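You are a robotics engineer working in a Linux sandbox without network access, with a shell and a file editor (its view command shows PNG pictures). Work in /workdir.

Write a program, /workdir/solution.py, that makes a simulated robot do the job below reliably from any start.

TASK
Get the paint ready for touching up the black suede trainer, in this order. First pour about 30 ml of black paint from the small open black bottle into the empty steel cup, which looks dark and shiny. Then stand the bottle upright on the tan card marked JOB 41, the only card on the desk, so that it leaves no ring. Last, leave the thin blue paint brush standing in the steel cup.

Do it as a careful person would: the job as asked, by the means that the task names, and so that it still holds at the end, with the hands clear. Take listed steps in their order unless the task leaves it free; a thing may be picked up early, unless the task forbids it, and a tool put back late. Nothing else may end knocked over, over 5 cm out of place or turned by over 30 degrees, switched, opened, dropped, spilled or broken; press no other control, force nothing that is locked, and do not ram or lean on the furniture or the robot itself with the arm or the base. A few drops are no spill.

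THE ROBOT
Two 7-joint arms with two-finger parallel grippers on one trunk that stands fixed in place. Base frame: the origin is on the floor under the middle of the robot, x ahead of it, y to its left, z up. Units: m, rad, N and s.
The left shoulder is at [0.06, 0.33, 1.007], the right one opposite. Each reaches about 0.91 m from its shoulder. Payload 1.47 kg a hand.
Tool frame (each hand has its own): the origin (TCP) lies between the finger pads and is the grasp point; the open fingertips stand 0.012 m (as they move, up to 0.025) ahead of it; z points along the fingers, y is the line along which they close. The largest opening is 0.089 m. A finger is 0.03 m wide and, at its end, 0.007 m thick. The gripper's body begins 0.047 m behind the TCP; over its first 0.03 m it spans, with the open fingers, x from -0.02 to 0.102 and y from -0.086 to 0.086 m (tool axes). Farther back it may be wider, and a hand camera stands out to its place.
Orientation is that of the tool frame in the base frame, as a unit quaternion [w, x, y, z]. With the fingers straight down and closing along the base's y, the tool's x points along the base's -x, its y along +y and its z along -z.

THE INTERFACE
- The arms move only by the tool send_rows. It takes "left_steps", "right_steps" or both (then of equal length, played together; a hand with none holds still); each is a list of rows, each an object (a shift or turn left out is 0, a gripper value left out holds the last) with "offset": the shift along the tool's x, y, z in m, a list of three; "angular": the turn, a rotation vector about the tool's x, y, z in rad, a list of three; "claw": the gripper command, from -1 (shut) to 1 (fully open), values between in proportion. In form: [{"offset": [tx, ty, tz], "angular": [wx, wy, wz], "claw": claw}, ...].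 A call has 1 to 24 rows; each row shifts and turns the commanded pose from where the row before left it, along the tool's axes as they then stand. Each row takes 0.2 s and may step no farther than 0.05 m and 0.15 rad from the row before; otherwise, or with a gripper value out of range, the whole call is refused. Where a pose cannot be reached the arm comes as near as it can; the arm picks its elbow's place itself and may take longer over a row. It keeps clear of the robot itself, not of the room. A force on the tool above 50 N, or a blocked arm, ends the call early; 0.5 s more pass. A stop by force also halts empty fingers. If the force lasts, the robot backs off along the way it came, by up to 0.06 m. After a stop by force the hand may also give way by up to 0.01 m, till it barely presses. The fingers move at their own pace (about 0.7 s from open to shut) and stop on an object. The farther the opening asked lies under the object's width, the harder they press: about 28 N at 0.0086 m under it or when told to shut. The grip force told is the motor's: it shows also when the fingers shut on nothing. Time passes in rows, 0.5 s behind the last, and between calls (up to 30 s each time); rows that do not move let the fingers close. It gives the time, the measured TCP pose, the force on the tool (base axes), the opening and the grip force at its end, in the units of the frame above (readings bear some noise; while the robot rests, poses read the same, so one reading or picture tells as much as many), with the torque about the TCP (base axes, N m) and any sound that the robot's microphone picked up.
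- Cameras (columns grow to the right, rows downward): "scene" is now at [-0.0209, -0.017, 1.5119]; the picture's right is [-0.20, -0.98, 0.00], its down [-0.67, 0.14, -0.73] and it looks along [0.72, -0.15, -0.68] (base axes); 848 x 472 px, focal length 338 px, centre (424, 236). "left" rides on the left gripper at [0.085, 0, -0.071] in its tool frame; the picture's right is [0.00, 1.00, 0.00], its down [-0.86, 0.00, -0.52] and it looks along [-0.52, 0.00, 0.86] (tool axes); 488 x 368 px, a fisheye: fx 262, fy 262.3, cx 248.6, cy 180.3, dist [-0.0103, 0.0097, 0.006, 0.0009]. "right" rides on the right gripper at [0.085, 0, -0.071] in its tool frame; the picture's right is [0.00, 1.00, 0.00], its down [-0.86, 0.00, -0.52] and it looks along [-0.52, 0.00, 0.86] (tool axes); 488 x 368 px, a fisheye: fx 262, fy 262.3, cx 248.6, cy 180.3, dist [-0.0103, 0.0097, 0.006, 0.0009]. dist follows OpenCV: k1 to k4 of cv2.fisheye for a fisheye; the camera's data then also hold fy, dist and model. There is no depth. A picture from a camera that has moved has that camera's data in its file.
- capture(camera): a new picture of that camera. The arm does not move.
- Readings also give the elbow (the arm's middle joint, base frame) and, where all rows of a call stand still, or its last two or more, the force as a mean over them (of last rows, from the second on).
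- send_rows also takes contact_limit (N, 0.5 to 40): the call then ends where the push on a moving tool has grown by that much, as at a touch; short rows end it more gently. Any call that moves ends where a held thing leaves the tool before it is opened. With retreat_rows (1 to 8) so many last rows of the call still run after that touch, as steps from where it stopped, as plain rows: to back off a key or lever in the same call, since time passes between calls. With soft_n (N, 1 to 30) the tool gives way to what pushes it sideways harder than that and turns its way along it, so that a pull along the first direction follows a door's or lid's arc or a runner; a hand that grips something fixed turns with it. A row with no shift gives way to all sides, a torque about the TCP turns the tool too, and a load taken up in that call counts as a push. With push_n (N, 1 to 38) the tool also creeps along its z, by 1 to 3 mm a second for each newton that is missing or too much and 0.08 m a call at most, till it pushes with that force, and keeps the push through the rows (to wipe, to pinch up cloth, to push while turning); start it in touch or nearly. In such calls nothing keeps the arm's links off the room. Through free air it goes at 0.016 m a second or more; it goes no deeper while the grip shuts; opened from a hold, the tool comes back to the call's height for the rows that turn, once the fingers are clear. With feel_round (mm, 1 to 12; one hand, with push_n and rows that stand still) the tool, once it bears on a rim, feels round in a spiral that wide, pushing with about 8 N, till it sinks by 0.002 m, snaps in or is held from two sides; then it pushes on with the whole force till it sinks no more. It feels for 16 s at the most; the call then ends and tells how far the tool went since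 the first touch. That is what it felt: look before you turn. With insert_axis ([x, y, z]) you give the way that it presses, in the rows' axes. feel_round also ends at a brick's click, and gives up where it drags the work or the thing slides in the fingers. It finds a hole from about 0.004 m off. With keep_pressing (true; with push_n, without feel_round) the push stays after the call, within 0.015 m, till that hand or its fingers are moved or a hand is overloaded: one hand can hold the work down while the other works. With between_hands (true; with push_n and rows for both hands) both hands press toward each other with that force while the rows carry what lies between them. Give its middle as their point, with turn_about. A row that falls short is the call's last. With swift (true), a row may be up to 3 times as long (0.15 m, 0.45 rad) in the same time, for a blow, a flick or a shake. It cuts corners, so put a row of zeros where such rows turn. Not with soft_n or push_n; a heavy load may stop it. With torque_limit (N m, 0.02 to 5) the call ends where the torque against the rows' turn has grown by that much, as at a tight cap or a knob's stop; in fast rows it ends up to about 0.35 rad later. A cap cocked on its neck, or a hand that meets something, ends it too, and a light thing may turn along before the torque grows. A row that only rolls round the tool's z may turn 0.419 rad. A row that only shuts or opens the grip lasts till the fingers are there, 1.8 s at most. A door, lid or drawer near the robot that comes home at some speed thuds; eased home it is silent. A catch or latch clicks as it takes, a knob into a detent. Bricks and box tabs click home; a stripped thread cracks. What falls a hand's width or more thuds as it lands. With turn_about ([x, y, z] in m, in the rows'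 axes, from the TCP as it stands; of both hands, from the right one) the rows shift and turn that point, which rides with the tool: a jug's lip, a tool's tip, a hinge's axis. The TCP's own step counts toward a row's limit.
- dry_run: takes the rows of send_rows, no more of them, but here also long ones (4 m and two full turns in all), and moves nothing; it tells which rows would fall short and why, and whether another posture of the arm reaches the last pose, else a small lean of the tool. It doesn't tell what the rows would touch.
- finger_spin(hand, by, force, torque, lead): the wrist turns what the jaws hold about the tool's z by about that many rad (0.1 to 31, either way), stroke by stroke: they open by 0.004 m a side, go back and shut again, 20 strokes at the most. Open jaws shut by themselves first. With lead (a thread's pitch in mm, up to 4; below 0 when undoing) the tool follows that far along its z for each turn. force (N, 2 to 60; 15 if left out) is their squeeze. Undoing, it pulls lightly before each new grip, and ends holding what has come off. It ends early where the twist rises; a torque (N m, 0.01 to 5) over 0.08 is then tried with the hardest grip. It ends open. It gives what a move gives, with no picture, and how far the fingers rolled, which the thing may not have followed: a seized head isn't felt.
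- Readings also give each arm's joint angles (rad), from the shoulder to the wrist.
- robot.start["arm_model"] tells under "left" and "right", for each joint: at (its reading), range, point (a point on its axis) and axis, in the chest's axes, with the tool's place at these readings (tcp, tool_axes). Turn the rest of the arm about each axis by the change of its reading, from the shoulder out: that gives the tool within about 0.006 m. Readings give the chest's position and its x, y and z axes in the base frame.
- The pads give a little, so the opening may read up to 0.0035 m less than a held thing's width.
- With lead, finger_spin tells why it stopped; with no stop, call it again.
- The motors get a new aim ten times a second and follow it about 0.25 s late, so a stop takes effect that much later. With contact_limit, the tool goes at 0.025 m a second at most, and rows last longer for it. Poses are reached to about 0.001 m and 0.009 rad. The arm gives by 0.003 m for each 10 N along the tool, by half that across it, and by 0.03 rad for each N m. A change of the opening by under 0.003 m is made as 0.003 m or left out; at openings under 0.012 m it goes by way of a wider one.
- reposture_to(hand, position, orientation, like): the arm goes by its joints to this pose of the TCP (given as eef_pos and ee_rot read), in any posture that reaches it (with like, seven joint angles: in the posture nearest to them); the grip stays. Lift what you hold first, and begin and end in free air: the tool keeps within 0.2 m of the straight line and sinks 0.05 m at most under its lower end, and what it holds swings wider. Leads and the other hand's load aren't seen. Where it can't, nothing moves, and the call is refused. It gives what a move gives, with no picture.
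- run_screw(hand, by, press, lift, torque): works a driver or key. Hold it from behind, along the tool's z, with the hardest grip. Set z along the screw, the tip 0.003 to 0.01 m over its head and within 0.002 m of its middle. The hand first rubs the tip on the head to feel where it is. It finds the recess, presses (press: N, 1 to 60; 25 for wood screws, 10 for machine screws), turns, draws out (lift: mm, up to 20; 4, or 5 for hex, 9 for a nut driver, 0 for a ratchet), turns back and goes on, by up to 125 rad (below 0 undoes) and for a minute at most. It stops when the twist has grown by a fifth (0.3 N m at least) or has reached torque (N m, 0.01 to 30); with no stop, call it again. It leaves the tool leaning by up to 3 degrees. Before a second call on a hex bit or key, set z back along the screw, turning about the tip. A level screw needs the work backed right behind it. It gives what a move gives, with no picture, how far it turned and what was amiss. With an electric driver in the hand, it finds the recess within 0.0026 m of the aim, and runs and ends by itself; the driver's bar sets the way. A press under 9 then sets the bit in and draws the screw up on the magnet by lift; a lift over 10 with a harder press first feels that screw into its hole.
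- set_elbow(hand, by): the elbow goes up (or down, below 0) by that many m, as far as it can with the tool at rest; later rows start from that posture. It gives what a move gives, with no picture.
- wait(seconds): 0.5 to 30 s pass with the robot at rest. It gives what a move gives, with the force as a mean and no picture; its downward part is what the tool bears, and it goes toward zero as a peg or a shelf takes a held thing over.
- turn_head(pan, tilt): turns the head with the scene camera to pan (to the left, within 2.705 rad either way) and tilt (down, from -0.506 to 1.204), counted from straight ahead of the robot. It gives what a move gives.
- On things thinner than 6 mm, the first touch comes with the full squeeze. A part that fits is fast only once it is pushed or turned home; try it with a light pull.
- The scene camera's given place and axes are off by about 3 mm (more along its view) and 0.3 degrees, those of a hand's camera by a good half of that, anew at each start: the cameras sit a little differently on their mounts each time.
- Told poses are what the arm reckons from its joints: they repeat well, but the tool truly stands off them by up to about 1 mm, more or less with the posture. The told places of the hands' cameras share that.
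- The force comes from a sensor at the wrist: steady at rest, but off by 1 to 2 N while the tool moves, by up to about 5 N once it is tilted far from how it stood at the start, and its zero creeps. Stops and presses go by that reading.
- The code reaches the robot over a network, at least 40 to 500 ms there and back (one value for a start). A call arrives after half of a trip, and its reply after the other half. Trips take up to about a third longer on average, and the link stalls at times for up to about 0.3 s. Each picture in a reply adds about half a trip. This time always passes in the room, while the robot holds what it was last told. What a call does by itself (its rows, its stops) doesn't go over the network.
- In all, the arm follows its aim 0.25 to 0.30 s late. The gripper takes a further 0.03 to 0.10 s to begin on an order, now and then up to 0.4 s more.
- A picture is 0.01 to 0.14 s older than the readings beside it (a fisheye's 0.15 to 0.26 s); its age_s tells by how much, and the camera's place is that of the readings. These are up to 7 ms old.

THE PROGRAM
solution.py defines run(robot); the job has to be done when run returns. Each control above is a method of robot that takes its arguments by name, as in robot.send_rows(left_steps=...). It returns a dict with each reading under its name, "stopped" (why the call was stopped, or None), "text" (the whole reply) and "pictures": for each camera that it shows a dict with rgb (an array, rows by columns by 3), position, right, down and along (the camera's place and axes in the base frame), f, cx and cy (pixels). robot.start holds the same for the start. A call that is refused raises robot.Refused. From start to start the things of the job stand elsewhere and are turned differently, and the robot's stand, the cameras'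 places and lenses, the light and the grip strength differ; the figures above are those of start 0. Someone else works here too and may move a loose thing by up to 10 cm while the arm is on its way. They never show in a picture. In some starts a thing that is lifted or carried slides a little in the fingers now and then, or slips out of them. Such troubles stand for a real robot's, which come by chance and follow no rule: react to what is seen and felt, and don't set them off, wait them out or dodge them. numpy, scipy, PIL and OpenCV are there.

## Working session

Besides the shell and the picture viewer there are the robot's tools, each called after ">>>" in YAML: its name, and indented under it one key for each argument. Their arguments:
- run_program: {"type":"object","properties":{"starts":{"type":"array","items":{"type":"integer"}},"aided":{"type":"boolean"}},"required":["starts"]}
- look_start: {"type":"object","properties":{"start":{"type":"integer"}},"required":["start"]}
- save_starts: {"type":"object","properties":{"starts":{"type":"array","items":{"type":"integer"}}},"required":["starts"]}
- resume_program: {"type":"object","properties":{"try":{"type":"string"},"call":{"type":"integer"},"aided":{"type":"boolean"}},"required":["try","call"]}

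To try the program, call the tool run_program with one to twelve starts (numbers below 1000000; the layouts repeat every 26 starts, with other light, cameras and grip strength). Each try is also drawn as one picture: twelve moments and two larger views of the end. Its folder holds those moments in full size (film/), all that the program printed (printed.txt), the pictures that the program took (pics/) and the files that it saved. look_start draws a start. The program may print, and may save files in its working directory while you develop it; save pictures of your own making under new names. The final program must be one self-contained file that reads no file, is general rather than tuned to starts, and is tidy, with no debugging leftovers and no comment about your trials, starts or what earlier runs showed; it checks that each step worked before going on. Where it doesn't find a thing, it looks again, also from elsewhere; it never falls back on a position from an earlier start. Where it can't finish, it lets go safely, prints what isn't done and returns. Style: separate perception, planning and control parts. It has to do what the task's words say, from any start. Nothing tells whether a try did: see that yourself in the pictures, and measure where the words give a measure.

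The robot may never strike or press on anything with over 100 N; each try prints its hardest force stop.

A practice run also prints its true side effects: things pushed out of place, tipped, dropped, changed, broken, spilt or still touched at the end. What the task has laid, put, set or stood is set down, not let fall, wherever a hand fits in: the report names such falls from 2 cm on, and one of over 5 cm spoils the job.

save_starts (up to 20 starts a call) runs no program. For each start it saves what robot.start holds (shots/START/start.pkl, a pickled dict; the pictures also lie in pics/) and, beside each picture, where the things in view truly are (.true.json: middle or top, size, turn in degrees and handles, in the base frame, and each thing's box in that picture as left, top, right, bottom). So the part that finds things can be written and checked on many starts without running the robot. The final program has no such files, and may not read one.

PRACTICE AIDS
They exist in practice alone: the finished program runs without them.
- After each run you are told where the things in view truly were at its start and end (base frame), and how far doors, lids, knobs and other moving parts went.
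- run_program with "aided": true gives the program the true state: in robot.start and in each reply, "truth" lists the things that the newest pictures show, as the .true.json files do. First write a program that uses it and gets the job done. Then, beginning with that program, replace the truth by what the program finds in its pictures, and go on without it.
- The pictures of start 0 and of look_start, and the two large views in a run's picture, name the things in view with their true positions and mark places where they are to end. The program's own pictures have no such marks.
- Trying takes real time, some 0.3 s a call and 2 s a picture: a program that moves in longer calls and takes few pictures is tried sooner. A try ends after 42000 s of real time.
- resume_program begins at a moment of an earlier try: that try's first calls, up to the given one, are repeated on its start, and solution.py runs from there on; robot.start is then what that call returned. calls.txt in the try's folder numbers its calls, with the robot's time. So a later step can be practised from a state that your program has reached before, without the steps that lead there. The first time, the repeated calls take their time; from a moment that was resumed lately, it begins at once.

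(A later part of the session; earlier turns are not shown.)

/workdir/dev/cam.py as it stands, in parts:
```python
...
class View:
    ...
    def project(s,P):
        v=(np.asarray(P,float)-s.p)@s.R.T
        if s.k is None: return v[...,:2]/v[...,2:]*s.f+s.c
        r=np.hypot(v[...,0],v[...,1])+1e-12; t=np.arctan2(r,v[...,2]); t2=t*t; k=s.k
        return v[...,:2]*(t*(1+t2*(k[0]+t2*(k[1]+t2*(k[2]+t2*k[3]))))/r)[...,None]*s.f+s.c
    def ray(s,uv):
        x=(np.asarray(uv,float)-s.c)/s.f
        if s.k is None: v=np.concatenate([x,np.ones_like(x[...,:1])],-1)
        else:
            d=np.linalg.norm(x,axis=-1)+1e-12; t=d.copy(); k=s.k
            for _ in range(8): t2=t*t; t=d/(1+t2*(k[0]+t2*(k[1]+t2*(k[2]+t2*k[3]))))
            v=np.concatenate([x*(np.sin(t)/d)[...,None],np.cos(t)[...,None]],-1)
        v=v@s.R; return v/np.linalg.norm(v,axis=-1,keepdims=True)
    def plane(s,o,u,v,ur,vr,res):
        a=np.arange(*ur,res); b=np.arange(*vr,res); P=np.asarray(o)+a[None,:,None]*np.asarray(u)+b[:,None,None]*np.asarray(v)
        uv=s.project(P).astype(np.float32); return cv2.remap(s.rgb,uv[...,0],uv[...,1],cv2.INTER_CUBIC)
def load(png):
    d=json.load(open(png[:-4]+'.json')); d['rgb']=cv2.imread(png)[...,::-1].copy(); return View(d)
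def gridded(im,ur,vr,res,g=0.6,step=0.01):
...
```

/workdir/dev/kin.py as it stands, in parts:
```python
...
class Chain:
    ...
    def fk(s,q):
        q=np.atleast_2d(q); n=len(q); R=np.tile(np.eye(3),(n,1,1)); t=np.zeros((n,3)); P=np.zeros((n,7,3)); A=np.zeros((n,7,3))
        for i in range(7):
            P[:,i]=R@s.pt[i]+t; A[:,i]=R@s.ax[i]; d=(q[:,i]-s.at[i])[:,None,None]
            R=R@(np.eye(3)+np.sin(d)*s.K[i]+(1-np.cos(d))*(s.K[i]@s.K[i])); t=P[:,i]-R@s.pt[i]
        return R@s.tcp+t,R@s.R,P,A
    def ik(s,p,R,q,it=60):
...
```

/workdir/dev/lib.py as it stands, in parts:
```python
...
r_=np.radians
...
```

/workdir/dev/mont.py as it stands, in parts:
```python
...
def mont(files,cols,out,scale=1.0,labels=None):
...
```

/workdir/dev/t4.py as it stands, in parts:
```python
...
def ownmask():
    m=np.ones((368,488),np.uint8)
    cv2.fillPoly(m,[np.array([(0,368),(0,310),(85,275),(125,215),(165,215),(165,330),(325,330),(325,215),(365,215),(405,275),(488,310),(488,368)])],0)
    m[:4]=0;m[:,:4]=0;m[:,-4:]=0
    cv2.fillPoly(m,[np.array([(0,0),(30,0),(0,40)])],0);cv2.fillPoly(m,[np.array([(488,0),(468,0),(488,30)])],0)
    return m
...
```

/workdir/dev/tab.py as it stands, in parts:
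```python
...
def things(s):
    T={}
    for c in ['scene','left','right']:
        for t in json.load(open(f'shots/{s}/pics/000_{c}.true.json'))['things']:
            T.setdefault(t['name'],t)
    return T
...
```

>>> run_program:
  starts: [13,15,23,20,17,22]
  aided: true

```text
start 13: the program ran to its end; ended at 42 s after 35 calls; force stops 0; side effects: none; picture: runs/008_start13/film.png
truly, at the start (base frame, m): black paint bottle middle [0.871, 0.441, 0.737], turned -45.0 degrees; steel cup middle [0.455, -0.21, 0.746], turned -31.0 degrees; job board middle [0.851, -0.249, 0.701], turned 170.0 degrees; paint brush middle [0.76, 0.253, 0.712], turned 86.0 degrees
truly, at the end (base frame, m): black paint bottle middle [0.871, 0.441, 0.737], turned -45.0 degrees; steel cup middle [0.455, -0.21, 0.746], turned -31.0 degrees; job board middle [0.851, -0.249, 0.701], turned 170.0 degrees; paint brush middle [0.76, 0.253, 0.712], turned 86.0 degrees
truly, parts that move: padlock key turns from 0 (shut) to 90 (open) degrees: -0 at the start, -0 to -0 on the way, -0 at the end; ticket button slides from 0 (shut) to 2 (open) mm: -0 at the start, -0 to -0 on the way, -0 at the end; brass key turns from -100 (shut) to 100 (open) degrees: -0 at the start, -0 to -0 on the way, -0 at the end; drawer key turns from -100 (shut) to 100 (open) degrees: 0 at the start, 0 to 0 on the way, 0 at the end; key ring turns from -20 (shut) to 150 (open) degrees: -1.2 at the start, -1.2 to -1.2 on the way, -1.2 at the end

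start 15: the program ran to its end; ended at 46 s after 35 calls; force stops 0; side effects: none; picture: runs/008_start15/film.png
truly, at the start (base frame, m): black paint bottle middle [0.618, 0.344, 0.737], turned -117.0 degrees; steel cup middle [0.665, -0.359, 0.746], turned 99.0 degrees; job board middle [0.878, -0.137, 0.701], turned -100.0 degrees; paint brush middle [0.558, 0.067, 0.712], turned 131.0 degrees; sauce cap middle [0.697, 0.336, 0.902], turned -78.0 degrees; black paint cap middle [0.49, 0.165, 0.709], turned 15.0 degrees; padlock key middle [0.582, 0.149, 0.713], turned to -0.0 degrees (shut 0.0, open 90.0); phone middle [0.554, 0.085, 0.704], turned 1.0 degrees; motorbike key middle [0.51, 0.193, 0.705], turned 170.0 degrees; padlock middle [0.632, 0.147, 0.711], turned -3.0 degrees; unlock button middle [0.532, 0.242, 0.714], slid to -0.0 (shut 0.0, open 0.001); brass key middle [0.565, 0.209, 0.706], turned to -0.0 degrees (shut -100.0, open 100.0); empty sachet middle [0.615, 0.086, 0.701], its own corners [[0.6, 0.063, 0.7], [0.63, 0.064, 0.7], [0.629, 0.109, 0.7], [0.599, 0.108, 0.7]], 100% lying open; key remote middle [0.526, 0.238, 0.707], turned 46.0 degrees; stud box lid middle [0.595, 0.26, 0.728], turned 1.0 degrees; suede trainer middle [0.569, -0.125, 0.756], turned 125.0 degrees
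truly, at the end (base frame, m): black paint bottle middle [0.618, 0.344, 0.737], turned -117.0 degrees; steel cup middle [0.665, -0.359, 0.746], turned 99.0 degrees; job board middle [0.878, -0.137, 0.701], turned -100.0 degrees; paint brush middle [0.558, 0.067, 0.712], turned 131.0 degrees
truly, parts that move: padlock key turns from 0 (shut) to 90 (open) degrees: -0 at the start, -0 to -0 on the way, -0 at the end; unlock button slides from 0 (shut) to 1 (open) mm: -0 at the start, -0 to -0 on the way, -0 at the end; brass key turns from -100 (shut) to 100 (open) degrees: -0 at the start, -0 to -0 on the way, -0 at the end; drawer key turns from -100 (shut) to 100 (open) degrees: 0 at the start, 0 to 0 on the way, 0 at the end; padlock shackle turns from 0 (shut) to -180 (open) degrees: -183.6 at the start, -183.6 to -183.6 on the way, -183.6 at the end; ticket button slides from 0 (shut) to 2 (open) mm: -0 at the start, -0 to -0 on the way, -0 at the end

start 23: the program ran to its end; ended at 40 s after 35 calls; force stops 0; side effects: none; picture: runs/008_start23/film.png
truly, at the start (base frame, m): black paint bottle middle [0.878, 0.38, 0.737], turned -56.0 degrees; steel cup middle [0.274, -0.153, 0.746], turned -38.0 degrees; job board middle [0.711, -0.202, 0.701], turned -179.0 degrees; paint brush middle [0.689, 0.183, 0.712], turned 86.0 degrees
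truly, at the end (base frame, m): black paint bottle middle [0.878, 0.38, 0.737], turned -56.0 degrees; job board middle [0.711, -0.202, 0.701], turned -179.0 degrees; paint brush middle [0.689, 0.183, 0.712], turned 86.0 degrees
truly, parts that move: padlock key turns from 0 (shut) to 90 (open) degrees: -0 at the start, -0 to -0 on the way, -0 at the end; ticket button slides from 0 (shut) to 2 (open) mm: -0 at the start, -0 to -0 on the way, -0 at the end; brass key turns from -100 (shut) to 100 (open) degrees: -0 at the start, -0 to -0 on the way, -0 at the end; drawer key turns from -100 (shut) to 100 (open) degrees: 0 at the start, 0 to 0 on the way, 0 at the end

start 20: the program ran to its end; ended at 38 s after 35 calls; force stops 0; side effects: none; picture: runs/008_start20/film.png
truly, at the start (base frame, m): black paint bottle middle [0.513, 0.316, 0.737], turned 88.0 degrees; steel cup middle [0.527, -0.364, 0.746], turned 140.0 degrees; job board middle [0.883, -0.111, 0.701], turned 98.0 degrees; paint brush middle [0.558, 0.067, 0.712], turned 131.0 degrees; black paint cap middle [0.49, 0.165, 0.709], turned 15.0 degrees; phone middle [0.554, 0.085, 0.704], turned 1.0 degrees; padlock key middle [0.582, 0.149, 0.713], turned to -0.0 degrees (shut 0.0, open 90.0); motorbike key middle [0.51, 0.193, 0.705], turned 170.0 degrees; sauce cap middle [0.697, 0.336, 0.902], turned -78.0 degrees; key remote middle [0.526, 0.238, 0.707], turned 46.0 degrees; brass key middle [0.565, 0.209, 0.706], turned to -0.0 degrees (shut -100.0, open 100.0); padlock middle [0.632, 0.147, 0.711], turned -3.0 degrees; empty sachet middle [0.615, 0.086, 0.701], its own corners [[0.6, 0.063, 0.7], [0.63, 0.064, 0.7], [0.629, 0.109, 0.7], [0.599, 0.108, 0.7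]], 100% lying open; stud box lid middle [0.595, 0.26, 0.728], turned 1.0 degrees; key bunch middle [0.569, 0.225, 0.703], turned 0.0 degrees; drawer key middle [0.568, 0.222, 0.701], turned to 0.0 degrees (shut -100.0, open 100.0)
truly, at the end (base frame, m): black paint bottle middle [0.513, 0.316, 0.737], turned 88.0 degrees; steel cup middle [0.527, -0.364, 0.746], turned 140.0 degrees; job board middle [0.883, -0.111, 0.701], turned 98.0 degrees; paint brush middle [0.558, 0.067, 0.712], turned 131.0 degrees
truly, parts that move: padlock key turns from 0 (shut) to 90 (open) degrees: -0 at the start, -0 to -0 on the way, -0 at the end; brass key turns from -100 (shut) to 100 (open) degrees: -0 at the start, -0 to -0 on the way, -0 at the end; drawer key turns from -100 (shut) to 100 (open) degrees: 0 at the start, 0 to 0 on the way, 0 at the end; find button slides from 0 (shut) to 1 (open) mm: -0 at the start, -0 to -0 on the way, -0 at the end; padlock shackle turns from 0 (shut) to -180 (open) degrees: -183.6 at the start, -183.6 to -183.6 on the way, -183.6 at the end; ticket button slides from 0 (shut) to 2 (open) mm: -0 at the start, -0 to -0 on the way, -0 at the end

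start 17: the program ran to its end; ended at 48 s after 35 calls; force stops 0; side effects: none; picture: runs/008_start17/film.png
truly, at the start (base frame, m): black paint bottle middle [0.863, 0.315, 0.737], turned -12.0 degrees; steel cup middle [0.568, -0.254, 0.746], turned 134.0 degrees; job board middle [0.784, -0.399, 0.701], turned -106.0 degrees; paint brush middle [0.689, 0.112, 0.712], turned 86.0 degrees
truly, at the end (base frame, m): black paint bottle middle [0.863, 0.315, 0.737], turned -12.0 degrees; steel cup middle [0.568, -0.254, 0.746], turned 134.0 degrees; job board middle [0.784, -0.399, 0.701], turned -106.0 degrees; paint brush middle [0.689, 0.112, 0.712], turned 86.0 degrees
truly, parts that move: padlock key turns from 0 (shut) to 90 (open) degrees: -0 at the start, -0 to -0 on the way, -0 at the end; brass key turns from -100 (shut) to 100 (open) degrees: -0 at the start, -0 to -0 on the way, -0 at the end; drawer key turns from -100 (shut) to 100 (open) degrees: 0 at the start, 0 to 0 on the way, 0 at the end; ticket button slides from 0 (shut) to 2 (open) mm: -0 at the start, -0 to -0 on the way, -0 at the end

start 22: the program ran to its end; ended at 41 s after 35 calls; force stops 0; side effects: none; picture: runs/008_start22/film.png
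truly, at the start (base frame, m): black paint bottle middle [0.532, 0.423, 0.737], turned 153.0 degrees; steel cup middle [0.706, -0.277, 0.746], turned 144.0 degrees; job board middle [0.799, -0.052, 0.701], turned 25.0 degrees; paint brush middle [0.558, 0.167, 0.712], turned 131.0 degrees; black paint cap middle [0.49, 0.265, 0.709], turned 15.0 degrees; suede trainer middle [0.569, -0.025, 0.756], turned 125.0 degrees
truly, at the end (base frame, m): black paint bottle middle [0.532, 0.423, 0.737], turned 153.0 degrees; steel cup middle [0.706, -0.277, 0.746], turned 144.0 degrees; job board middle [0.799, -0.052, 0.701], turned 25.0 degrees; paint brush middle [0.558, 0.167, 0.712], turned 131.0 degrees; sauce cap middle [0.697, 0.436, 0.902], turned -78.0 degrees
truly, parts that move: brass key turns from -100 (shut) to 100 (open) degrees: -0 at the start, -0 to -0 on the way, -0 at the end; padlock key turns from 0 (shut) to 90 (open) degrees: -0 at the start, -0 to -0 on the way, -0 at the end; drawer key turns from -100 (shut) to 100 (open) degrees: 0 at the start, 0 to 0 on the way, 0 at the end; ticket button slides from 0 (shut) to 2 (open) mm: -0 at the start, -0 to -0 on the way, -0 at the end; padlock shackle turns from 0 (shut) to -180 (open) degrees: -183.6 at the start, -183.6 to -183.6 on the way, -183.6 at the end; pack lid turns from 0 (shut) to 140 (open) degrees: -0 at the start, -0 to -0 on the way, -0 at the end
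```

```bash
cd /workdir; cat > dev/t5.py <<'E'
import sys,glob,time; sys.path.insert(0,'dev')
from cam import *; from mont import *; from t4 import ownmask
from scipy import ndimage as ndi
def views(run): return [load(f) for f in sorted(glob.glob(run+'/pics/*.png'))[3:]]
def depth(V,i,G,nb=4):
    v=V[i]; order=np.argsort([np.linalg.norm(u.p-v.p) for u in V])[1:nb+1]
    H,W=G[i].shape[:2]
    uv=np.dstack(np.meshgrid(np.arange(W)*2+0.5,np.arange(H)*2+0.5)); d=v.ray(uv); ok=(d[...,2]<-0.35)&(G[i][...,1]>0.99)
    uc=np.dstack(np.meshgrid((np.arange(W//4)*4+1.5)*2+0.5,(np.arange(H//4)*4+1.5)*2+0.5)); dc=v.ray(uc); dc=dc/np.maximum(-dc[...,2:],0.2)
    inv=np.arange(1/(v.p[2]+0.05),1/0.17,0.055)
    bl=lambda a: cv2.GaussianBlur(a,(0,0),1.6)
    a=G[i][...,0]; ma=bl(a); sa=np.sqrt(np.maximum(bl(a*a)-ma*ma,0)+0.008**2)
    S=np.zeros((len(inv),H,W),np.float32)
    for k,w in enumerate(inv):
        P=v.p+dc/w; sc=[]
        for j in order:
            m=cv2.resize(((V[j].project(P)-0.5)/2).astype(np.float32),(W,H),interpolation=cv2.INTER_LINEAR)
            g=cv2.remap(G[j],m,None,cv2.INTER_LINEAR); b=g[...,0].copy(); mb=bl(b)
            n=(bl(a*b)-ma*mb)/(sa*np.sqrt(np.maximum(bl(b*b)-mb*mb,0)+0.008**2))
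            n-=np.clip(np.abs(ma-mb)-0.25,0,1)
            sc.append(np.where(g[...,1]>0.99,np.maximum(n,0),0.2))
        sc=np.array(sc); s=(sc.sum(0)-0.7*sc.min(0))/(nb-0.7)
        S[k]=0.5*s+0.5*cv2.GaussianBlur(s,(0,0),2.5)
    k=np.clip(S.argmax(0),1,len(inv)-2); g=lambda o: np.take_along_axis(S,(k+o)[None],0)[0]
    l,c,r=g(-1),g(0),g(1); w=inv[k]+0.055*np.clip(0.5*(r-l)/np.maximum(2*c-l-r,1e-4),-1,1)
    P=v.p+d/np.maximum(-d[...,2:],0.2)/w[...,None]
    return P,ok&(c>0.4),c
def cloud(V):
    M=ownmask().astype(np.float32); G=[]
    for v in V:
        g=np.log(cv2.GaussianBlur(v.rgb.astype(np.float32).mean(2),(0,0),0.7)+8); G.append(cv2.resize(np.dstack([g,M]),None,fx=.5,fy=.5,interpolation=cv2.INTER_AREA))
    D=[depth(V,i,G) for i in range(len(V))]; out=[]
    for i,(P,ok,c) in enumerate(D):
        p=P[ok]; agree=np.zeros(len(p)); thru=np.zeros(len(p))
        for j,(Q,okj,cj) in enumerate(D):
            if j==i: continue
            uv=np.round((V[j].project(p)-0.5)/2).astype(int); ins=(uv>=0).all(1)&(uv<okj.shape[::-1]).all(1); uv[~ins]=0
            ins&=okj[uv[:,1],uv[:,0]]; dz=Q[uv[:,1],uv[:,0],2]-p[:,2]
            agree+=ins&(np.abs(dz)<0.008); thru+=ins&(dz<-0.025)
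        out.append(np.c_[p,agree,thru])
    return np.concatenate(out),D
RES=0.005
def hmap(C):
    C=C[(C[:,3]>=2)&(C[:,3]>=C[:,4])&(C[:,2]>0.6)]
    ij=np.floor((C[:,:2]-[0.1,-0.75])/RES).astype(int); ok=(ij>=0).all(1)&(ij<[220,300]).all(1); ij=ij[ok]; z=C[ok,2]
    k=np.clip(((z-0.6)/RES).astype(int),0,99); N=np.zeros((220,300,100),np.float32); np.add.at(N,(ij[:,0],ij[:,1],k),1)
    O=(N>0)&(ndi.uniform_filter(N,3)*27>=8)
    H=np.where(O.any(2),0.6+RES*(99.5-O[...,::-1].argmax(2)),0); return H
def show(H):
    h=cv2.applyColorMap(np.clip((H-0.68)/0.25*255,0,255).astype(np.uint8),cv2.COLORMAP_TURBO); h[H==0]=0; return h[::-1,::-1]
if __name__=='__main__':
  ims=[]
  for s in [13, 15, 23, 20, 17, 22]:
    V=views(f'runs/008_start{s}')[:16]; t=time.time(); C,D=cloud(V); print(time.time()-t,len(C)); np.save(f'dev/c{s}.npy',C)
    ims.append(show(hmap(C)))
  mont(ims,3,'dev/m.png',2.1)
E
python3 dev/t5.py
```

```text
7.458071708679199 478659
7.440682888031006 489093
7.675231695175171 475742
7.941698312759399 484060
7.636822938919067 480701
7.782169580459595 483516
```

View /workdir/dev/m.png

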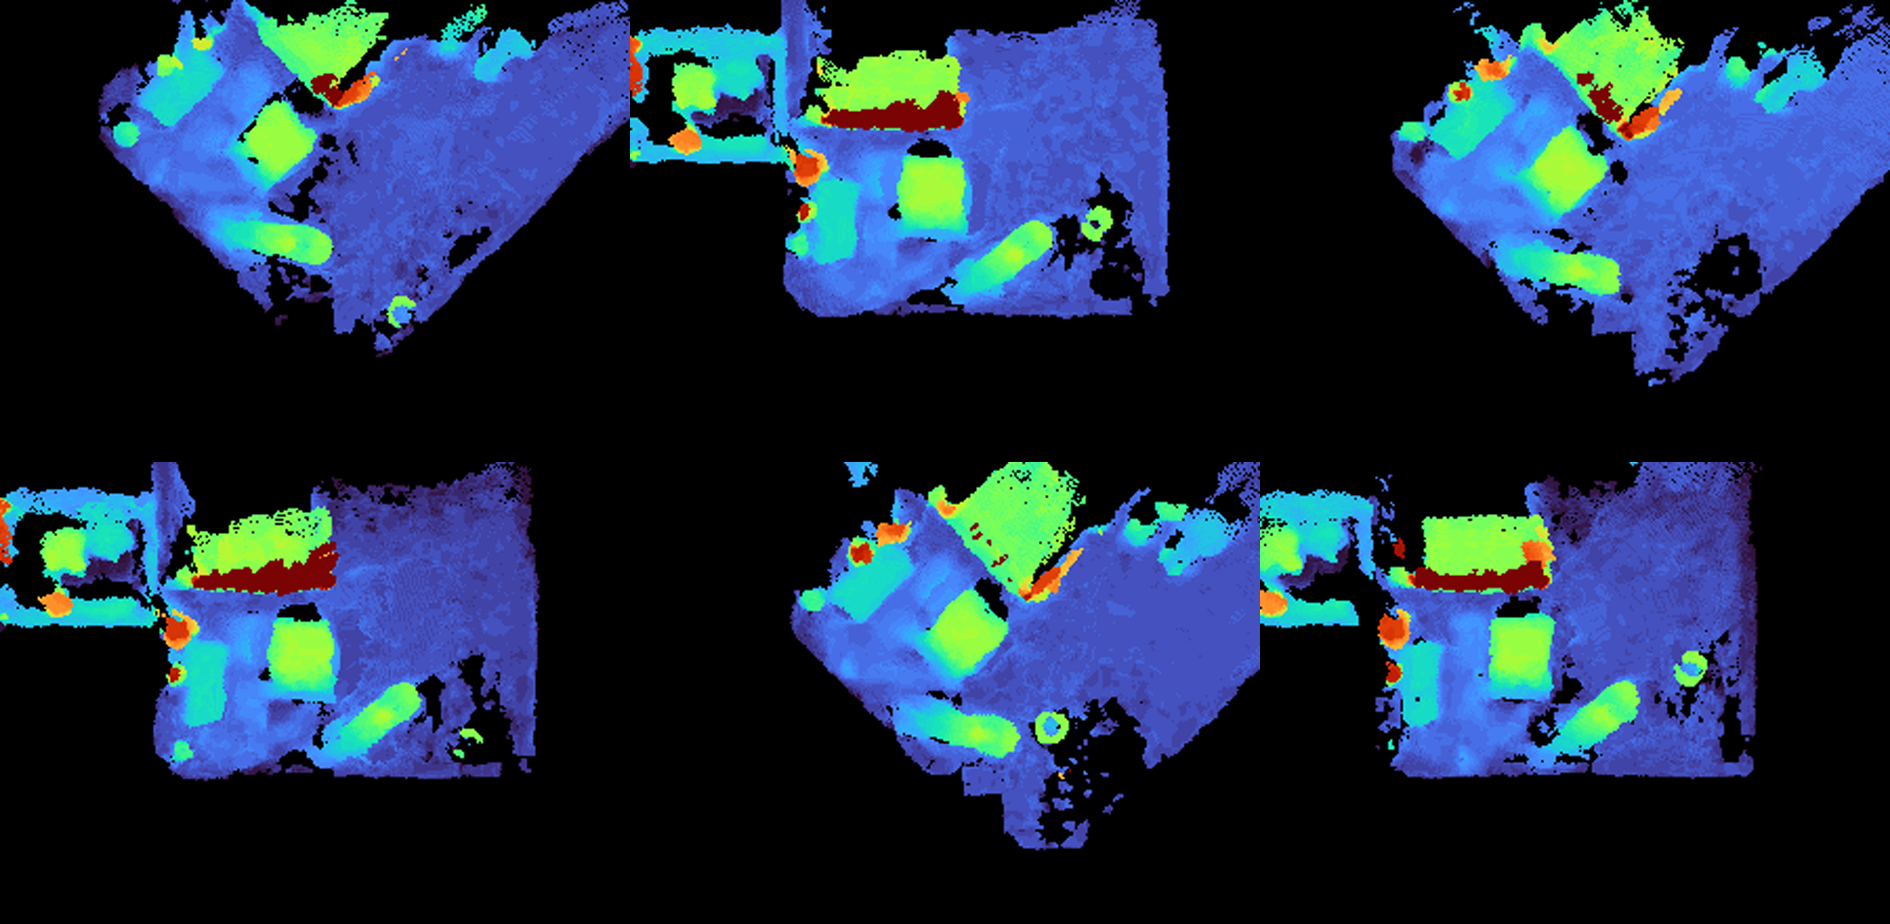

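```bash
cd /workdir; cat > dev/t6.py <<'E'
import sys,glob,time; sys.path.insert(0,'dev')
from t5 import *; from tab import things
ims=[]
for s in [13, 15, 23, 20, 17, 22]:
    V=views(f'runs/008_start{s}')[:16]; T=things(s); row=[]
    for n,z,off in [('black paint bottle',0.774,0),('steel cup',0.792,1)]:
        c=np.r_[T[n]['centre'][:2],z]; W=[v.plane(c,[0,-1,0],[-1,0,0],(-0.06,0.06),(-0.06,0.06),0.0006) for v in V[off::2]]
        row+=[W[0],W[3],W[6],np.median(W,0).astype(np.uint8)]
    ims+=[(255*(w[...,::-1]/255.)**0.6).astype(np.uint8) for w in row]
mont(ims,8,'dev/m.png',1)
E
python3 dev/t6.py
```

```text
(no output)
```

View /workdir/dev/m.png

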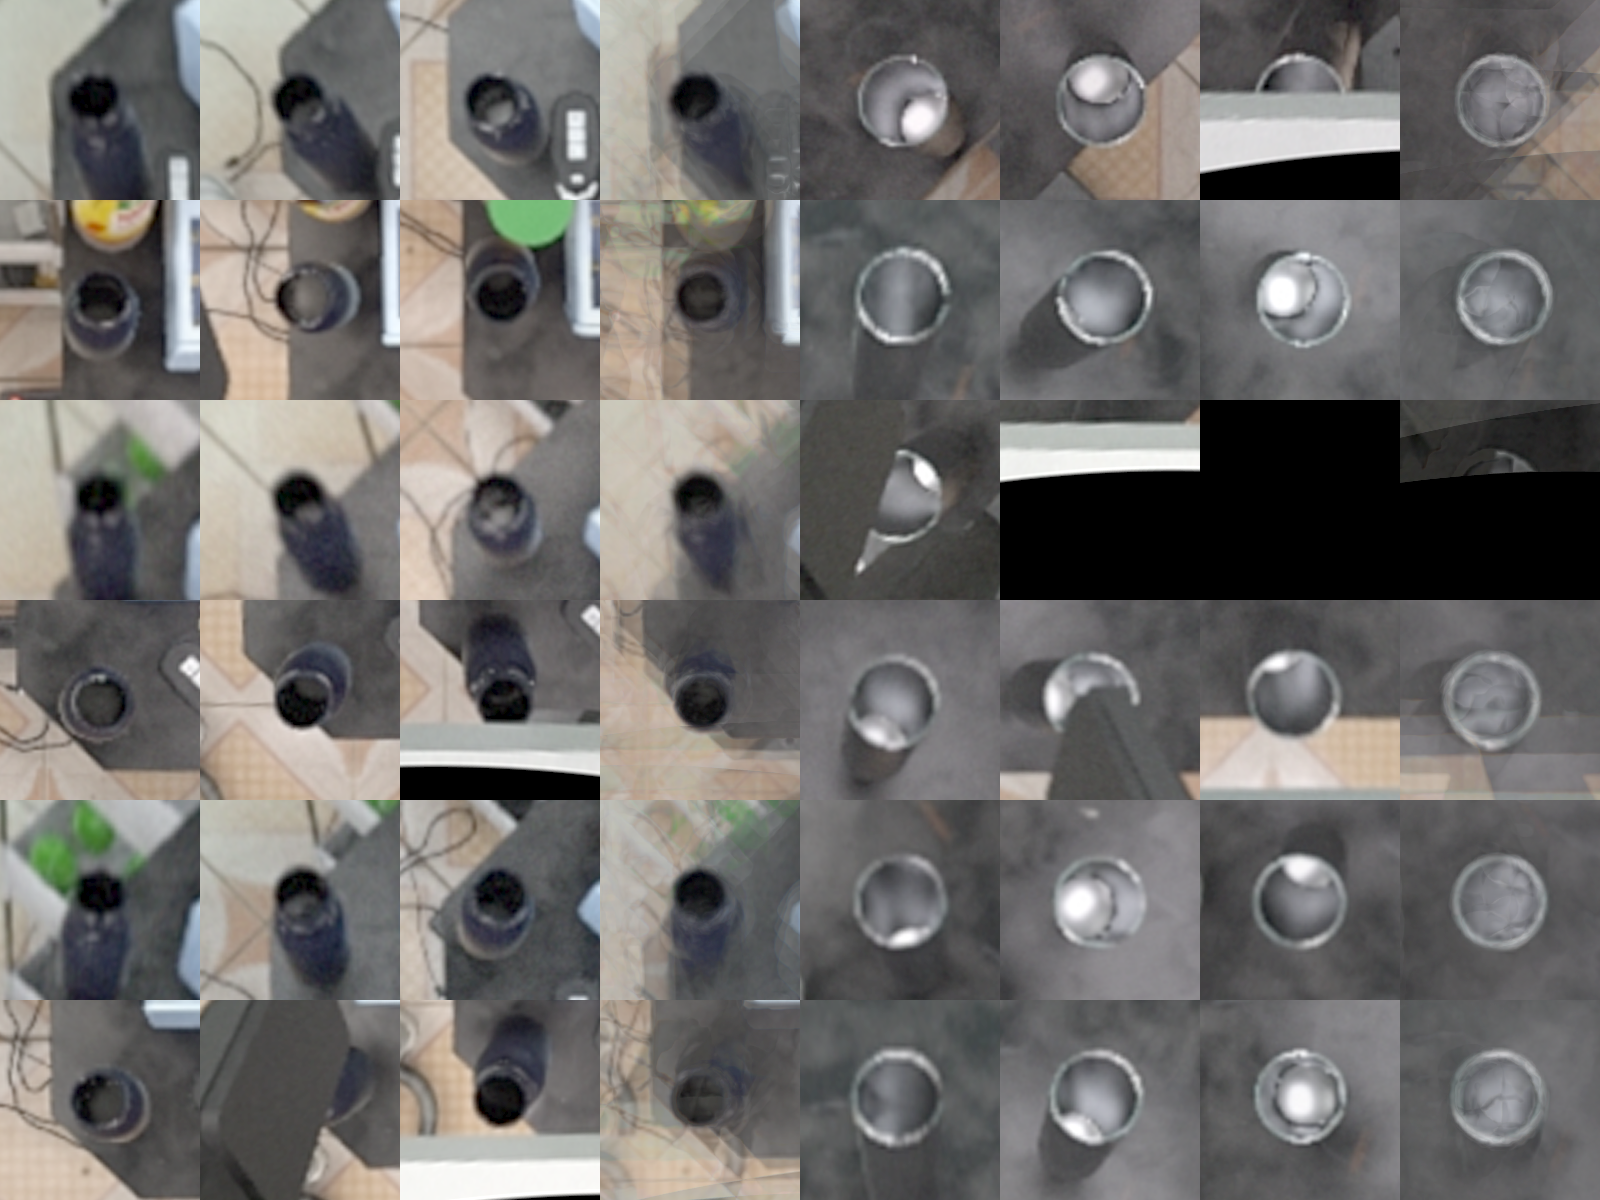

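```bash
cd /workdir; cat > dev/t7.py <<'E'
import sys,pickle,re; sys.path.insert(0,'dev')
from kin import *; from base import *
np.set_printoptions(precision=2,suppress=True,linewidth=200)
d=pickle.load(open('shots/0/start.pkl','rb'))
C={h:Chain(d['arm_model'][h],np.array(d['chest position'])) for h in ['left','right']}
moves=[]
for run in ['005_start0','006_start7']:
    last={}
    for l in open(f'runs/{run}/printed.txt'):
        w=l.split()
        if w and w[0] in('move','rep'):
            q=np.array(eval(re.findall(r'\[[^\]]*\]',l)[-1]))
            if w[0]=='move' and np.abs(q-last[w[1]]).max()>0.3: moves.append((w[1],last[w[1]],q))
            last[w[1]]=q
for h,q0,q1 in moves[:24]:
    c=C[h]; p0,R0,_,_=c.fk(q0); p1,R1,P1,_=c.fk(q1); rv=Rot.from_matrix(R0[0].T@R1[0]).as_rotvec(); q=q0
    for t in np.linspace(0,1,40): q,e=c.ik(p0+(p1-p0)*t,R0@Rot.from_rotvec(rv*t).as_matrix(),q,4)
    print(h[0],q0,'->',q1,'pred',q[0],'elb',P1[0,3],c.fk(q)[2][0,3])
E
python3 dev/t7.py
```

```text
l [-0.95 -0.86  0.74  2.69  0.94  0.8  -0.74] -> [-1.09 -0.11  1.19  2.67  1.25 -0.01 -1.04] pred [-1.09 -0.11  1.19  2.67  1.26 -0.01 -1.04] elb [0.1 0.3 1.3] [0.1 0.3 1.3]
l [-1.09 -0.11  1.19  2.67  1.25 -0.01 -1.04] -> [-0.77  0.31  0.84  2.61  0.91 -0.35 -0.88] pred [-0.79  0.33  0.88  2.6   0.96 -0.36 -0.93] elb [0.18 0.39 1.28] [0.18 0.39 1.27]
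l [-0.62  0.45  0.7   2.48  0.92 -0.38 -0.93] -> [ 0.08 -0.36 -0.23  2.69 -0.17  0.28  0.08] pred [-0.11 -0.35 -0.01  2.69  0.05  0.28 -0.08] elb [0.01 0.35 1.3 ] [0.01 0.32 1.3 ]
l [ 0.08 -0.36 -0.23  2.69 -0.17  0.28  0.08] -> [ 0.13 -0.07  0.32  2.26 -0.41  0.51  0.77] pred [ 0.14 -0.07  0.31  2.26 -0.42  0.51  0.77] elb [0.09 0.31 1.3 ] [0.09 0.31 1.3 ]
r [ 0.81 -0.77 -0.74  2.52  0.07  0.79 -0.96] -> [ 2.13 -2.   -1.7   2.12  0.41  0.62 -2.26] pred [ 2.13 -1.97 -1.7   2.12  0.4   0.61 -2.24] elb [ 0.24 -0.53  0.88] [ 0.25 -0.53  0.89]
l [ 0.13 -0.07  0.32  2.26 -0.41  0.51  0.77] -> [ 0.25  0.04  0.01  2.08  0.61  0.85 -1.42] pred [ 0.25  0.03  0.01  2.08  0.61  0.85 -1.42] elb [0.12 0.31 1.3 ] [0.12 0.31 1.3 ]
l [ 0.93 -1.09 -0.87  2.63 -1.03  1.1   0.72] -> [ 1.33 -0.78 -1.56  2.59 -1.55  0.64  1.04] pred [ 1.33 -0.79 -1.56  2.59 -1.55  0.65  1.04] elb [0.06 0.54 1.22] [0.06 0.55 1.21]
l [ 1.33 -0.78 -1.56  2.59 -1.55  0.64  1.04] -> [ 1.72 -0.95 -1.97  2.38 -1.89  0.65  1.23] pred [ 1.72 -0.96 -1.96  2.38 -1.89  0.65  1.23] elb [0.14 0.57 1.16] [0.14 0.57 1.16]
l [ 1.66 -0.9  -1.88  2.41 -1.78  0.65  1.17] -> [ 1.19 -0.83 -1.27  2.53 -1.24  0.8   0.83] pred [ 1.21 -0.85 -1.27  2.53 -1.26  0.82  0.84] elb [0.03 0.54 1.22] [0.03 0.54 1.21]
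l [ 1.19 -0.83 -1.27  2.53 -1.24  0.8   0.83] -> [ 3.06 -1.34 -1.52  1.6  -1.62  1.27  0.7 ] pred [ 3.   -0.96 -1.88  1.63 -1.23  0.92  0.65] elb [0.35 0.3  1.08] [0.31 0.31 1.16]
l [ 3.06 -1.34 -1.52  1.6  -1.61  1.27  0.7 ] -> [ 3.06 -1.67 -1.64  1.64 -1.98  1.18  0.77] pred [ 3.   -1.66 -1.65  1.64 -1.97  1.17  0.78] elb [0.35 0.3  0.97] [0.36 0.32 0.98]
l [ 2.91 -1.52 -1.49  1.87 -1.82  1.32  0.81] -> [ 1.97 -1.6  -0.84  2.29 -1.23  1.7   0.34] pred [ 1.97 -1.6  -0.84  2.3  -1.22  1.7   0.34] elb [0.21 0.59 1.03] [0.21 0.59 1.03]
r [-0.43 -0.27 -0.11  2.26  0.35  0.73 -0.76] -> [ 0.01 -0.78  0.34  2.78  0.68  0.37 -0.54] pred [ 0.   -0.78  0.34  2.78  0.69  0.37 -0.55] elb [-0.11 -0.31  1.25] [-0.11 -0.31  1.25]
r [ 0.01 -0.78  0.34  2.78  0.68  0.37 -0.54] -> [ 1.12  0.59 -0.94  2.9  -0.44 -1.04  0.53] pred [ 1.09  0.57 -0.9   2.9  -0.42 -1.03  0.5 ] elb [ 0.18 -0.18  1.23] [ 0.18 -0.19  1.24]
r [ 1.    0.73 -0.81  2.68 -0.43 -0.99  0.62] -> [ 1.37  0.16 -1.21  2.79 -0.47 -0.55  0.38] pred [ 1.37  0.16 -1.21  2.79 -0.47 -0.55  0.38] elb [ 0.12 -0.28  1.29] [ 0.12 -0.28  1.29]
r [ 1.37  0.16 -1.21  2.79 -0.47 -0.55  0.38] -> [ 1.73  0.16 -1.89  3.07 -0.34 -0.71  0.26] pred [ 1.73  0.16 -1.89  3.07 -0.34 -0.71  0.26] elb [ 0.1  -0.29  1.3 ] [ 0.1  -0.29  1.3 ]
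l [ 1.97 -1.6  -0.84  2.29 -1.23  1.7   0.34] -> [ 2.88 -2.02 -1.61  1.6  -0.45  0.33 -1.57] pred [ 2.87 -1.97 -1.58  1.6  -0.56  0.34 -1.5 ] elb [0.33 0.35 0.88] [0.33 0.35 0.89]
r [ 1.73  0.16 -1.89  3.07 -0.34 -0.71  0.26] -> [ 0.85  0.85 -1.3   1.97 -2.2  -1.12  2.27] pred [ 0.82  0.81 -1.25  1.96 -2.25 -1.08  2.31] elb [ 0.25 -0.19  1.19] [ 0.25 -0.2   1.2 ]
r [ 0.48  1.21 -1.06  1.31 -2.4  -1.65  2.55] -> [ 0.78  0.79 -1.2   1.91 -2.28 -1.08  2.35] pred [ 0.75  0.76 -1.15  1.9  -2.33 -1.05  2.39] elb [ 0.25 -0.21  1.2 ] [ 0.25 -0.22  1.21]
r [ 0.78  0.79 -1.2   1.91 -2.28 -1.08  2.35] -> [ 1.33  0.74 -1.65  2.97 -0.86 -1.04  0.95] pred [ 3.    0.21 -3.    2.7  -3.    0.13  3.  ] elb [ 0.16 -0.15  1.23] [ 0.05 -0.32  1.3 ]
r [ 1.29  0.73 -1.6   2.9  -0.86 -1.    0.96] -> [ 0.19  0.54 -1.42  2.25 -1.59 -1.19  1.03] pred [ 0.19  0.55 -1.42  2.25 -1.58 -1.2   1.03] elb [ 0.23 -0.35  1.25] [ 0.23 -0.35  1.25]
l [ 2.88 -2.02 -1.61  1.6  -0.45  0.33 -1.57] -> [ 3.06 -1.5  -1.94  1.73 -0.22 -0.15 -1.18] pred [ 3.   -1.5  -1.94  1.73 -0.23 -0.16 -1.17] elb [0.36 0.3  1.01] [0.36 0.32 1.01]
l [ 3.06 -1.5  -1.94  1.73 -0.22 -0.15 -1.18] -> [ 3.06 -1.94 -1.51  1.56 -2.19  0.67  0.47] pred [ 3.   -1.27 -1.91  1.7   0.89 -0.47 -1.8 ] elb [0.34 0.3  0.9 ] [0.35 0.32 1.08]
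```

```bash
cd /workdir; grep -h rep runs/007_start13/printed.txt; cat > dev/t8.py <<'E'
import sys,glob,time; sys.path.insert(0,'dev')
from t5 import *; from tab import things
ims=[]
for s,k in [(1,-1),(4,-2),(6,-1),(13,-2),(15,-1)]:
    V=views(f'runs/007_start{s}'); T=things(s)['paint brush']; a=np.radians(T['yaw']); u=np.array([np.cos(a),np.sin(a),0])
    ur,vr=(-0.12,0.14),(-0.02,0.02)
    ims.append(gridded(V[k].plane(T['centre'],u,np.cross([0,0,-1],u),ur,vr,0.0002),ur,vr,0.0002,0.8))
    if s==4: print(V[k].plane(T['centre'],u,np.cross([0,0,-1],u),(-0.1,0.1),(0,0.001),0.01)[0].tolist())
mont(ims,1,'dev/m.png',1)
E
python3 dev/t8.py
```

```text
rep left [0.3807, 0.5, 1.0808] [-0.401, -0.871, -0.222, 2.653, 0.286, 0.775, -0.744] 4.3
rep right [0.38, -0.5003, 1.0801] [-0.4, -0.874, -0.225, 2.656, 0.284, 0.773, -0.745] 7.2
[[47, 47, 48], [66, 75, 113], [78, 91, 151], [66, 83, 159], [54, 79, 159], [77, 95, 183], [72, 97, 194], [77, 102, 201], [66, 95, 200], [61, 92, 203], [62, 98, 216], [55, 89, 206], [57, 87, 201], [65, 98, 214], [62, 93, 210], [96, 112, 177], [219, 218, 218], [189, 193, 193], [116, 122, 121], [75, 73, 72]]
```

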